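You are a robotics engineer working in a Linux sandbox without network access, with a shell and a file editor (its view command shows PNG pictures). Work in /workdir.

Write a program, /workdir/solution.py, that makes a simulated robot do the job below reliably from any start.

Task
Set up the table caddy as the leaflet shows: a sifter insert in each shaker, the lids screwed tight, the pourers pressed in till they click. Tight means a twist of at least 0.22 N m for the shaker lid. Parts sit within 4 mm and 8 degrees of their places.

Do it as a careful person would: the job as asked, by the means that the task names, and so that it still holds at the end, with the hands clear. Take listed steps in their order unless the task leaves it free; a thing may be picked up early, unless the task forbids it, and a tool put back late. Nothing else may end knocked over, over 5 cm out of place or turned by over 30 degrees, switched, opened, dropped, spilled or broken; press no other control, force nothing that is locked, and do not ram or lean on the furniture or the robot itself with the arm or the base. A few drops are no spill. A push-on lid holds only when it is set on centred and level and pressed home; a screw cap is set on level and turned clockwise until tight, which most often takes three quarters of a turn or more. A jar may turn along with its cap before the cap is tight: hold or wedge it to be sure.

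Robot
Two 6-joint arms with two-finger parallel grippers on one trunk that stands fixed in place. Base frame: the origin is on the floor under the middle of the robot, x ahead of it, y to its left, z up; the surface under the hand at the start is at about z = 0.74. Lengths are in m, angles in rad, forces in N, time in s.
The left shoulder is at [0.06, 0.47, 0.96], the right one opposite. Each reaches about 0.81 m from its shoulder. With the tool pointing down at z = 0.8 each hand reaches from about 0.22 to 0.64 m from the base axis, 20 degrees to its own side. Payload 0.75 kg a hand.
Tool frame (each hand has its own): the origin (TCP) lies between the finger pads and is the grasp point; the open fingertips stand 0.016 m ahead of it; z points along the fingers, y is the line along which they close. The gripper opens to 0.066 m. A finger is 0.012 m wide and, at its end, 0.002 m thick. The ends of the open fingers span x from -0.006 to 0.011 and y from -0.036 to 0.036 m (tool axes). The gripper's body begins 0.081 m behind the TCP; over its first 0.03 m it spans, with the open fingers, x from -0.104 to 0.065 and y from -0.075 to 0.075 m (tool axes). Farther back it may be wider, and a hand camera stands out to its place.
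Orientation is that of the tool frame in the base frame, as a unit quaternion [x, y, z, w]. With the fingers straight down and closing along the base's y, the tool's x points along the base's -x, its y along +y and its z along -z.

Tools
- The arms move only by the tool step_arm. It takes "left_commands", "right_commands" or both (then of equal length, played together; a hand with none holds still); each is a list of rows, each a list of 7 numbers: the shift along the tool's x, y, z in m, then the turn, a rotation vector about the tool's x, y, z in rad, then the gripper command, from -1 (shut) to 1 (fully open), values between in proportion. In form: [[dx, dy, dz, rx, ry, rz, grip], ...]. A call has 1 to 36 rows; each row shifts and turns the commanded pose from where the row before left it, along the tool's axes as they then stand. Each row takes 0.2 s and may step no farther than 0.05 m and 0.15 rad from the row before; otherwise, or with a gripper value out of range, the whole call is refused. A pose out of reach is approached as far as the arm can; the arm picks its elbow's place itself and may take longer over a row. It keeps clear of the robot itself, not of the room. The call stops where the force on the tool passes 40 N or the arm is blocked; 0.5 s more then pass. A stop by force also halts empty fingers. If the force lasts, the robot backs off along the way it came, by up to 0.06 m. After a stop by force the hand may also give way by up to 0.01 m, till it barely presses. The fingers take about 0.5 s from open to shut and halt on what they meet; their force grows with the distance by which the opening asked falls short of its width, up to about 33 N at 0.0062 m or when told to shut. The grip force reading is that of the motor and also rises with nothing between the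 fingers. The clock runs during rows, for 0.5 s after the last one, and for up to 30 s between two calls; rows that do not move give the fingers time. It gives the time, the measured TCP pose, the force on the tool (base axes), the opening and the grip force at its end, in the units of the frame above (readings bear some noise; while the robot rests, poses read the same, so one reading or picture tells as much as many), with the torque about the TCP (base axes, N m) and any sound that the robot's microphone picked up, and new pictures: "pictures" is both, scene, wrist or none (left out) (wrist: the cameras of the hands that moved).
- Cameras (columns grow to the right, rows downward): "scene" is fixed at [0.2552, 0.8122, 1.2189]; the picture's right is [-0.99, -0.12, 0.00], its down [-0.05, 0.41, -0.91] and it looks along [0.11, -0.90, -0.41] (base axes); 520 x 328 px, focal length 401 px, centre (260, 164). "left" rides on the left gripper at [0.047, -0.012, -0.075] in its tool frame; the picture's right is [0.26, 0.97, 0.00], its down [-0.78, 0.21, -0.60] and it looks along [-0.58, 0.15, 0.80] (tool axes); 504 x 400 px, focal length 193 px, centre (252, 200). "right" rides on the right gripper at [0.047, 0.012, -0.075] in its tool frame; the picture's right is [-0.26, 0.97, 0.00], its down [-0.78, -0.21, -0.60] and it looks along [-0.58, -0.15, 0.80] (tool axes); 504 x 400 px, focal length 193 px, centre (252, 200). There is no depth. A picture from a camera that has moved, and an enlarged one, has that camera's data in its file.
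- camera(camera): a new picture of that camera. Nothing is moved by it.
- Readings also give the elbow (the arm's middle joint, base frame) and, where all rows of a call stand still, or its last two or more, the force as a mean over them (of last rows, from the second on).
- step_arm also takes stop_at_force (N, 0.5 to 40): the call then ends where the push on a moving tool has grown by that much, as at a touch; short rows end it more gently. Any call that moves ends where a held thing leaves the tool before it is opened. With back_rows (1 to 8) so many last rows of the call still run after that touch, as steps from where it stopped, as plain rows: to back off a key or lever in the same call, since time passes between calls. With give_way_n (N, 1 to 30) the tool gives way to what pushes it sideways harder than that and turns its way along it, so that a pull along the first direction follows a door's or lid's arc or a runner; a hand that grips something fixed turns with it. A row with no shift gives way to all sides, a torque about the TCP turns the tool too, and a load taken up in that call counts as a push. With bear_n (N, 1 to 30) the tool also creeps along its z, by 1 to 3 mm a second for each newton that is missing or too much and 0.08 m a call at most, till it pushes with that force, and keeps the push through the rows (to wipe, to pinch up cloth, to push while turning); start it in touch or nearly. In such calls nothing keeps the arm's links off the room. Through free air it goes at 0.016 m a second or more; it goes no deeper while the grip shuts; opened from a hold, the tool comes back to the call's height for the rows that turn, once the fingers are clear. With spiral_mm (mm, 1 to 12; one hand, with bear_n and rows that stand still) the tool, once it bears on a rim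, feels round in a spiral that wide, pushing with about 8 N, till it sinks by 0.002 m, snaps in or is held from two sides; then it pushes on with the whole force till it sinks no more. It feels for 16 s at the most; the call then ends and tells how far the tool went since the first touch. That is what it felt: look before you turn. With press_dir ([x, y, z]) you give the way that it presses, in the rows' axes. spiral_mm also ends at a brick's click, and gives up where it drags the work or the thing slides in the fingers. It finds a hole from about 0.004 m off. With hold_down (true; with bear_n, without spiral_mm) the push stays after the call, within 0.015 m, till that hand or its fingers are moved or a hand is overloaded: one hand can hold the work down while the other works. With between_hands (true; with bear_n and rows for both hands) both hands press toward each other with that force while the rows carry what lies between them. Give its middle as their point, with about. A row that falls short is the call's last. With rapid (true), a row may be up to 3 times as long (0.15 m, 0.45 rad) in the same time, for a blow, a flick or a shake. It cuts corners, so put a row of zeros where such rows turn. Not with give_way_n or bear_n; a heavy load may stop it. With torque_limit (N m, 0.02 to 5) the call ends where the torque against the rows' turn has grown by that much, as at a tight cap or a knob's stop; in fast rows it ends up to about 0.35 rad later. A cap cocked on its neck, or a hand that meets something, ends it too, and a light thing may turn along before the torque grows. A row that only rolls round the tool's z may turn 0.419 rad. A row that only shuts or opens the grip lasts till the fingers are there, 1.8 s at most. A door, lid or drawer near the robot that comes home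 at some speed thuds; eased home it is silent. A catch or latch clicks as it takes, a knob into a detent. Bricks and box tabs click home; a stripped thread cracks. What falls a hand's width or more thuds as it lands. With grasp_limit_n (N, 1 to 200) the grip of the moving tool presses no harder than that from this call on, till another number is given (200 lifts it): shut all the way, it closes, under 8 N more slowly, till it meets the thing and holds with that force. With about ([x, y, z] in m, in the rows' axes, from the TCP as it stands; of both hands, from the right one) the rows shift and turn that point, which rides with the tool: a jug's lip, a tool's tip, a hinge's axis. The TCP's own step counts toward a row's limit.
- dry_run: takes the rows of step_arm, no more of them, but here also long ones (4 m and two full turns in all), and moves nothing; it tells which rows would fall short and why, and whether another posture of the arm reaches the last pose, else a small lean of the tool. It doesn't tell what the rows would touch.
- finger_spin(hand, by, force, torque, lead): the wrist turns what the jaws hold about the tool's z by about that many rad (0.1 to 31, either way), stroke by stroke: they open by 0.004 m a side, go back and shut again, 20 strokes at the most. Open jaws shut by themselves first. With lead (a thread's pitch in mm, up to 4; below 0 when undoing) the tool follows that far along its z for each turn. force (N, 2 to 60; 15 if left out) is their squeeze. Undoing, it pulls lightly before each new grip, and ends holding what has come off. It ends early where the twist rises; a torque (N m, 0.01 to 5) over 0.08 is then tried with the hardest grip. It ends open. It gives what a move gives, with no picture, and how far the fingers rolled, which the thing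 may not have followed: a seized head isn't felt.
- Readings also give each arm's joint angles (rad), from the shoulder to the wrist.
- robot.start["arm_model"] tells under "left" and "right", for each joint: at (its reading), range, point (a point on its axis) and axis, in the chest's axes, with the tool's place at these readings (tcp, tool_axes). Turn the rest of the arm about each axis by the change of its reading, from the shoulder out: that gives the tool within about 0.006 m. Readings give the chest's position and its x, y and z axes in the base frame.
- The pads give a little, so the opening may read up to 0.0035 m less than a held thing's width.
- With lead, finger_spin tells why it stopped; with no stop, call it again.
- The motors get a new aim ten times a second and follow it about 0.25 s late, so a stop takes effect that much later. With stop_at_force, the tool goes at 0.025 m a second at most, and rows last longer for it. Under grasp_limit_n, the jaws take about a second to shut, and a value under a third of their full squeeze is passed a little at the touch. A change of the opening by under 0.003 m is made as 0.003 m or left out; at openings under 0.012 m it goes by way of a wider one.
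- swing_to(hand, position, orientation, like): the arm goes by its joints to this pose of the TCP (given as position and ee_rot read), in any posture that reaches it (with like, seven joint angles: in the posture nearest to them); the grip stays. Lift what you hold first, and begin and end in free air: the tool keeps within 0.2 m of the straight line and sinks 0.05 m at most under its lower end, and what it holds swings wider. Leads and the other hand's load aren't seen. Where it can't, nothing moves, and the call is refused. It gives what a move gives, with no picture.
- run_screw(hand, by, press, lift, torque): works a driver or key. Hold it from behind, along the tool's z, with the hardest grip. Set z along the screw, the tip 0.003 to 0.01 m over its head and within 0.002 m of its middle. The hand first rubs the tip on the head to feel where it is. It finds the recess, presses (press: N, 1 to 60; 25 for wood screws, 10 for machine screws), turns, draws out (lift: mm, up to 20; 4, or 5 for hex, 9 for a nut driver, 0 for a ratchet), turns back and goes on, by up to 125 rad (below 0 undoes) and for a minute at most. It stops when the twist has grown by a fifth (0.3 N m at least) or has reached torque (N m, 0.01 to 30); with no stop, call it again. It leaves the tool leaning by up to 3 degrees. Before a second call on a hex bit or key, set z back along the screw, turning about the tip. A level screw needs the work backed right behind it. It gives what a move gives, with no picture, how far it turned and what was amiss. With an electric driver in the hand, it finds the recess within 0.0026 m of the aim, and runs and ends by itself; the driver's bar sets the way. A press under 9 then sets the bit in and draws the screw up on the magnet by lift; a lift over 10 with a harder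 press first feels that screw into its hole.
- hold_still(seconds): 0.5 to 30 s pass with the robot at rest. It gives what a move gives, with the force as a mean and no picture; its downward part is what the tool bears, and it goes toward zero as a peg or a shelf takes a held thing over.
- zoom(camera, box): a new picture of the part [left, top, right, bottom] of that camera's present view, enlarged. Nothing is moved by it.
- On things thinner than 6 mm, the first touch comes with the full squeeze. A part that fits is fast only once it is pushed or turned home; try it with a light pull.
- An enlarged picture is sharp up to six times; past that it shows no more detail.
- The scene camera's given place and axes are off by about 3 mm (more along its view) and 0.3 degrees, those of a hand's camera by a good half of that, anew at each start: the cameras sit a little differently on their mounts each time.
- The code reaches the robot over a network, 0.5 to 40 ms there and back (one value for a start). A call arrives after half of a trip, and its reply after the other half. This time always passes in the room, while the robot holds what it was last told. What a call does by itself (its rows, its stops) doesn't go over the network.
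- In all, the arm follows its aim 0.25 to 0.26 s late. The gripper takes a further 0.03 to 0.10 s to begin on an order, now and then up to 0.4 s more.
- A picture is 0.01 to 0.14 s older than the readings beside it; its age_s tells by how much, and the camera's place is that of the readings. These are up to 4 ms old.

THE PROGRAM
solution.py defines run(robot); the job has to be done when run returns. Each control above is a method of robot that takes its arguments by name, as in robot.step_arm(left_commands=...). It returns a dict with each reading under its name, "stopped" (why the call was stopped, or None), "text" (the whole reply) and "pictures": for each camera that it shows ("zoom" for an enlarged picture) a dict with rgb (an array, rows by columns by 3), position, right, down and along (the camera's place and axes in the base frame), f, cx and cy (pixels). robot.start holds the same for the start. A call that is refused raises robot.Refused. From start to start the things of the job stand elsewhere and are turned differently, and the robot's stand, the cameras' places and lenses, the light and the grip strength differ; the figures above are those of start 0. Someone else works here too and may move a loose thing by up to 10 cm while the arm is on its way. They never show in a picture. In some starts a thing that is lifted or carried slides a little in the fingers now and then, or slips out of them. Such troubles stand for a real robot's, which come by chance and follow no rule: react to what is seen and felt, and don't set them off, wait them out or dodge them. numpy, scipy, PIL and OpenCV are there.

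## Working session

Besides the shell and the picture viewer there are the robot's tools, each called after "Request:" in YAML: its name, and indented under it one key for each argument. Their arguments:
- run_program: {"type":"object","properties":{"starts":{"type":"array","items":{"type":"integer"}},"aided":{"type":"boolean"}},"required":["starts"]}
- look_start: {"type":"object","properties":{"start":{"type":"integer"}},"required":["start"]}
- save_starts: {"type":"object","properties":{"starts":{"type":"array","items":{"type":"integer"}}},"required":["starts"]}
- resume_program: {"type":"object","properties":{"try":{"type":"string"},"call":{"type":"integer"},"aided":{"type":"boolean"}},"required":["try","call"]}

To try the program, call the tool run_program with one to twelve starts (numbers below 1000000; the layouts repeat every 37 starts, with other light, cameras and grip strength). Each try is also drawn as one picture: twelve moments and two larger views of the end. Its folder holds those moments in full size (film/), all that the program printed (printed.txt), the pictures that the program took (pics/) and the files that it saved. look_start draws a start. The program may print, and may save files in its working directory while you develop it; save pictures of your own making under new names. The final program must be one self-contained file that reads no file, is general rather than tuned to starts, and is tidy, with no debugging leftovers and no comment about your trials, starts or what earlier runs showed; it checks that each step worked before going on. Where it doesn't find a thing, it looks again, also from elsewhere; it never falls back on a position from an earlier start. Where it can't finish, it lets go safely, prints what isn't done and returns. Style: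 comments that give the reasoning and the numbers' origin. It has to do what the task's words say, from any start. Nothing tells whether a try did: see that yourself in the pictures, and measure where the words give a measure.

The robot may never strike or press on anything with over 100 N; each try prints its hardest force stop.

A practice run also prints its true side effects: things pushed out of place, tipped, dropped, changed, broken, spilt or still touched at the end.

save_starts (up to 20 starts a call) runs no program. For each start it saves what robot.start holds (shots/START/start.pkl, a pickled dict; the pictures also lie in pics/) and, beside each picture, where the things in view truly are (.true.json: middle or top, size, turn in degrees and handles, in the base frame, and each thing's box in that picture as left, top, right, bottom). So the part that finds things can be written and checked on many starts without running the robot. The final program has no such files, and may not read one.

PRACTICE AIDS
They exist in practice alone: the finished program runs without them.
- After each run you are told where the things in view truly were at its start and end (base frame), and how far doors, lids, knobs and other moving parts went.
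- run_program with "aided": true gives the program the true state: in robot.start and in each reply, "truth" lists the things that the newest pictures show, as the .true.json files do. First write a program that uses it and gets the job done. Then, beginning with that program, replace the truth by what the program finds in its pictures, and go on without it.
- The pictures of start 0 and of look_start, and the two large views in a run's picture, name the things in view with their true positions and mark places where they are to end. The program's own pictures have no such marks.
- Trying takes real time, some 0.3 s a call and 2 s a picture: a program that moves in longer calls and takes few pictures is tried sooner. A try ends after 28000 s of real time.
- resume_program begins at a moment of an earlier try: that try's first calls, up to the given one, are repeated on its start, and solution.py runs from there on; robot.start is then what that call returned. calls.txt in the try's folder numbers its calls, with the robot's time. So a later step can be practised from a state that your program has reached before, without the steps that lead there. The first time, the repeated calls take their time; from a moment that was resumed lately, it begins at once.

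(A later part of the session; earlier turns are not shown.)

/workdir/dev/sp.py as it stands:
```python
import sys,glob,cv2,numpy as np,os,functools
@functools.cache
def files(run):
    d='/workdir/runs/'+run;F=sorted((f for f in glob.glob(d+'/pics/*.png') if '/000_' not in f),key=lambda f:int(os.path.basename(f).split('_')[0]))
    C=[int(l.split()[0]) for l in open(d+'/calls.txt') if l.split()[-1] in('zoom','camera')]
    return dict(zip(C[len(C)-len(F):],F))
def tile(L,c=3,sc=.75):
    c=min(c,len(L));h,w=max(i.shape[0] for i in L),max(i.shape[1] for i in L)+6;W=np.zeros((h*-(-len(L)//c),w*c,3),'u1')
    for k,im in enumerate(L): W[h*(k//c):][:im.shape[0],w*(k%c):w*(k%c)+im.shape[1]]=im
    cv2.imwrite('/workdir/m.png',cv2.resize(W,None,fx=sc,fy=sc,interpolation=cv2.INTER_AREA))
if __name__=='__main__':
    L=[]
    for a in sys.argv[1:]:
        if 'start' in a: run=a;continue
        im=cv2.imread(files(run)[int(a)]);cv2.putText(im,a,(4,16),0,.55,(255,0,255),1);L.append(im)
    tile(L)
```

View /workdir/runs/048_start162/film.png

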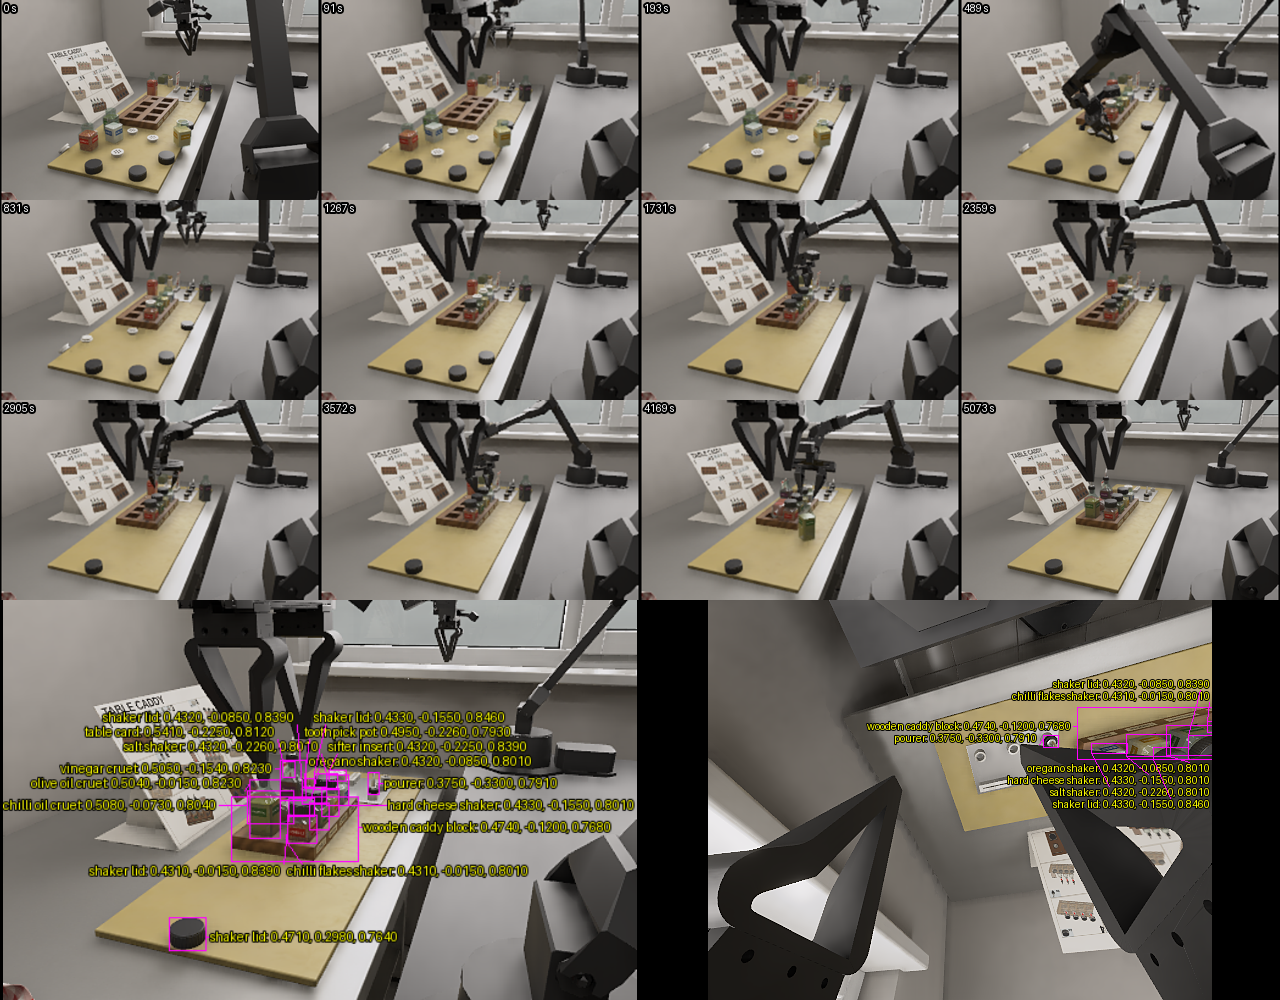

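```bash
cd /workdir/dev && export OMP_NUM_THREADS=1; grep -v "way\|ck cpu" ../runs/048_start162/log.txt | awk '$1>=876 && $1<=940' | cut -c1-150; python3 - <<'E'
from sp import *
F=files('048_start162');print([c for c in F if 876<c<945])
L=[]
for c in [c for c in F if 876<c<941]:
    im=cv2.resize(cv2.imread(F[c]),(378,300));cv2.putText(im,str(c),(4,16),0,.55,(255,0,255),1);L.append(im)
tile(L,4,.9)
E
```

```text
876 958 AGAIN 0.8309 [-1.2 2.0 1.4 0.6 -0.4 -0.0]
876 958 LEG insert left 3.16 0.036 0.01227 0.3 [0.583 0.169 0.757] None [0.355 0.086 0.754]
882 968 confirm insert 0.5793 [-1.2 -0.6 -0.2 0.0 -0.0 -0.0]
885 971 confirm insert 0.5894 [0.2 -0.1 0.1 0.0 -0.0 -0.0]
887 973 at [-1.1 -0.4 -0.4 0.1 -0.2 0.1]
889 975 grip 0.035 0.036 [1.7 -0.6 0.5 -0.1 -0.3 -0.2]
895 982 held 0.594 [-3.7 0.7 1.9 0.0 0.1 -0.0] 0.035
897 984 down [1.6 -2.7 -0.8 -0.5 -0.1 -0.3]
903 988 confirm insert 0.5953 [-4.1 -7.9 -2.2 0.0 0.0 0.0]
903 988 LEG insert right 0.54 0.036 0.01227 0.3 [0.353 0.075 0.758] cheese [0.436 -0.152 0.833]
911 1013 confirm insert 0.594 [-0.8 2.2 -0.9 0.0 -0.0 -0.0]
914 1015 confirm insert 0.6223 [0.3 0.2 -0.4 0.0 -0.0 0.0]
916 1018 at [-0.4 0.1 0.6 -0.1 -0.1 0.2]
918 1020 grip 0.0346 0.036 [0.5 1.9 -0.5 0.4 -0.1 0.1]
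924 1029 held 0.5345 [-2.8 -0.3 -1.4 -0.2 -9.0 0.1] 0.0346
926 1030 caddy 0.7274 [-2.2 0.4 1.0 0.2 0.0 -0.1]
928 1033  dip [1.2 1.1 1.6 0.1 -0.4 -0.0] 4.286
930 1037  up [-2.1 -0.3 -2.2]
931 1038  in [0.7 0.8 -3.2] [-8.4, -8.7, 6.2]
932 1040  wiggle [0.7 1.3 -3.5]
938 1045 caddy 0.6858 [0.0 1.2 1.1 -0.1 0.0 -0.3]
940 1046 SEATED insert cheese 0.5898 [-0.3 0.4 1.6 -0.3 -0.0 0.0]
940 1046 LEG insert left 4.3 0.036 0.0157 1.05 [0.612 0.240 0.758] None [0.354 0.092 0.763]
[882, 885, 895, 903, 911, 914, 924, 926, 938, 940]
```

View /workdir/m.png

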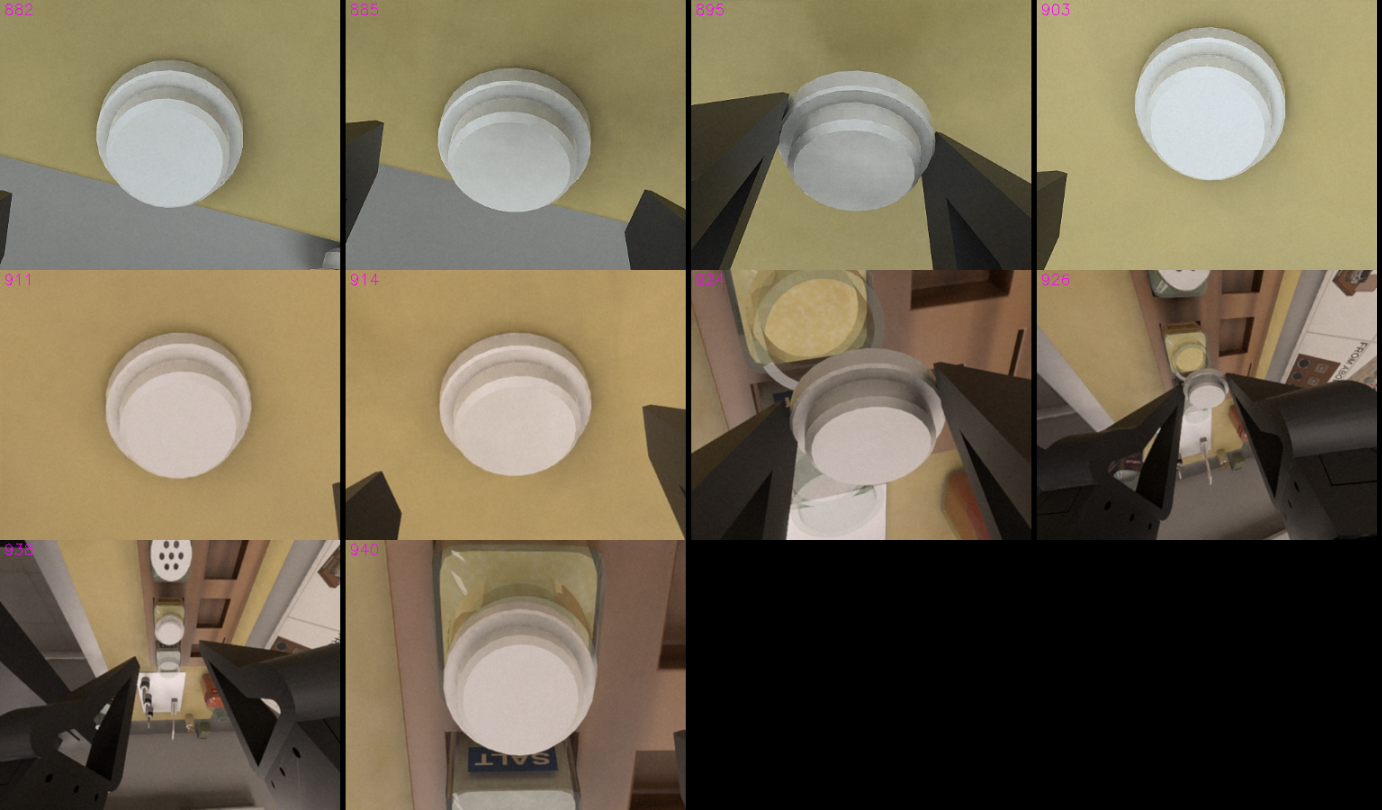

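```bash
cd /workdir/dev && export OMP_NUM_THREADS=1; grep -v "way\|ck cpu" ../runs/048_start162/log.txt | awk '$1>=2570 && $1<=2627' | cut -c1-130; for f in ../runs/04[02378]_*/log.txt; do grep -B3 -A9 "TROUBLE stopped in row.*held thing" $f | grep -v "ck cpu\|TEXT" | awk -v f=$f 'BEGIN{split(f,a,"/")} /!! step_arm/{print a[3], prev, "|", $1,$7,$8,$NF} /REFOUND/{print "      ",$0} {prev=$3" "$4}'; done; grep -h REFOUND ../runs/04[02378]_*/log.txt | wc -l
```

```text
2570 3887 SEATED card card 0.7966 [0.4 1.7 -1.7 0.0 0.3 -0.1]
2570 3887 LEG chilli oil right 0.04 0.045 0.073 0.3 [0.548 -0.325 0.817] chilli oil [0.506 -0.081 0.762]
2574 3894 confirm chilli oil 0.6548 [0.9 0.4 -1.3 0.0 -0.0 -0.8]
2577 3897 confirm chilli oil 0.6888 [0.0 0.0 0.2 0.0 -0.0 0.4]
2579 3899 at [-0.6 0.5 -0.3 0.1 -0.2 -0.2]
2581 3902 grip 0.0445 0.045 [1.2 0.2 0.5 0.0 -0.4 0.2]
2585 3911 ADRIFT [8.6 2.0 20.6 1.1 -2.6 0.9] [4.6 23.8 15.4 14.9 10.6 15.5]
2588 3912 held 0.2368 [0.8 0.1 -0.1 -0.0 0.4 0.3] 0.0247
2590 3914 caddy 0.5398 [-0.4 0.9 1.1 -0.2 0.2 -0.0]
2591 3915 ADRIFT [9.9 3.1 35.2 2.1 -3.5 0.6] [4.7 47.3 18.1 15.0 6.5 10.4]
2593 3917  dip [11.1 5.2 44.1 2.7 -4.0 0.7] 10.91
2595 3920  up [12.4 16.7 43.8]
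2596 3921  in [8.7 22.9 39.1] [-16.7, -15.4, 25.2]
2597 3923  wiggle [4.1 23.5 38.2]
2599 3926 ADRIFT [-1.0 9.4 18.3 1.7 -1.5 0.8] [-11.6 23.6 12.3 -2.5 5.0 1.8]
2602 3928 held 0.1857 [0.9 -0.6 0.2 0.3 -0.2 -0.2] 0.0251
2604 3929 caddy 0.5433 [-0.0 0.2 0.9 -0.2 0.3 0.1]
2605 3931 ADRIFT [4.5 8.5 34.9 2.3 -3.1 0.9] [-7.0 46.5 19.7 9.1 2.9 5.2]
2607 3932  dip [7.3 10.6 43.8 2.8 -4.3 1.3] 16.68
2609 3935  up [9.9 20.6 43.8]
2610 3937  in [7.5 23.3 38.1] [-16.8, -14.5, 25.6]
2611 3939  wiggle [-1.2 28.3 35.6]
2613 3942 ADRIFT [-5.4 14.0 18.4 2.0 -1.4 1.3] [-21.3 25.3 9.8 -6.2 7.7 2.2]
2616 3944 held 0.2851 [5.2 0.7 6.5 -0.4 0.1 -0.0] 0.0247
2618 3945 caddy 0.7104 [0.5 0.1 1.0 -0.5 0.4 0.3]
2619 3946 ADRIFT [-2.3 13.4 26.3 2.2 -2.5 1.4] [-19.6 37.2 9.9 5.7 12.1 -0.0]
2621 3948  dip [-0.0 15.5 35.6 2.5 -3.4 1.5] 21.37
2623 3951  up [1.0 24.7 35.2]
2624 3953  in [-20.3 36.8 4.1] [-10.1, -1.3, 9.2]
2625 3955  wiggle [-20.7 34.7 6.8]
2626 3957 !! step_arm stopped in row 5 (right hand): the held thing left the tool; the commanded pose is now the measured one None
2626 3957 TROUBLE stopped in row 5 (right hand): the held thing left the tool; the commanded pose is now the measured one
040_start124 way 2 | 1151 row 1 None
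040_start128 grip 0.0445 | 1112 row 5 None
040_start128 held 0.2552 | 1119 row 3 None
040_start128 held 0.2302 | 1126 row 3 None
042_start135 way 3 | 222 row 1 None
042_start135 at [-0.8 | 1577 row 1 None
042_start137 grip 0.0444 | 881 row 5 None
042_start137 down [16.7 | 890 row 1 None
042_start138 way 2 | 1465 row 7 None
       1490 1773 REFOUND toothpicks [0.412 -0.001 0.771] [-0.070 0.056 -0.124] -1.711e-06
042_start143 way 2 | 1285 row 20 None
042_start144 way 3 | 1328 row 5 None
042_start145 way 2 | 303 row 5 None
       326 315 REFOUND cheese [0.513 0.323 0.774] [-0.023 0.057 -0.051] -3.925e-06
042_start146 way 3 | 912 row 4 None
       934 1257 REFOUND olive oil [0.446 -0.437 0.786] [-0.087 0.001 -0.197] 2.15e-06
043_start148 grip 0.0446 | 948 row 5 None
043_start151 in [3.9 | 1344 row 4 None
043_start151 way 3 | 1746 row 4 None
043_start151 TROUBLE stopped | 1747 row 1 None
043_start155 grip 0.0232 | 1202 row 5 None
043_start155 way 3 | 1361 row 1 None
047_start162 way 2 | 552 row 11 thud
047_start168 TROUBLE the | 1973 row 1 None
047_start170 way 2 | 370 row 6 None
048_start162 way 2 | 552 row 11 thud
048_start162 wiggle [-20.7 | 2626 row 5 None
37
```

```bash
cd /workdir; wc -l src/*.py
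```

```text
   115 src/10_geometry.py
    80 src/20_kinematics.py
   194 src/25_arm.py
   141 src/30_views.py
   189 src/40_calibration.py
   268 src/50_shapes.py
    88 src/55_kinds.py
   170 src/58_world.py
   247 src/60_finding.py
   125 src/61_watching.py
   148 src/62_hand.py
    58 src/63_routes.py
   273 src/64_planning.py
   623 src/70_job.py
  2719 total
```

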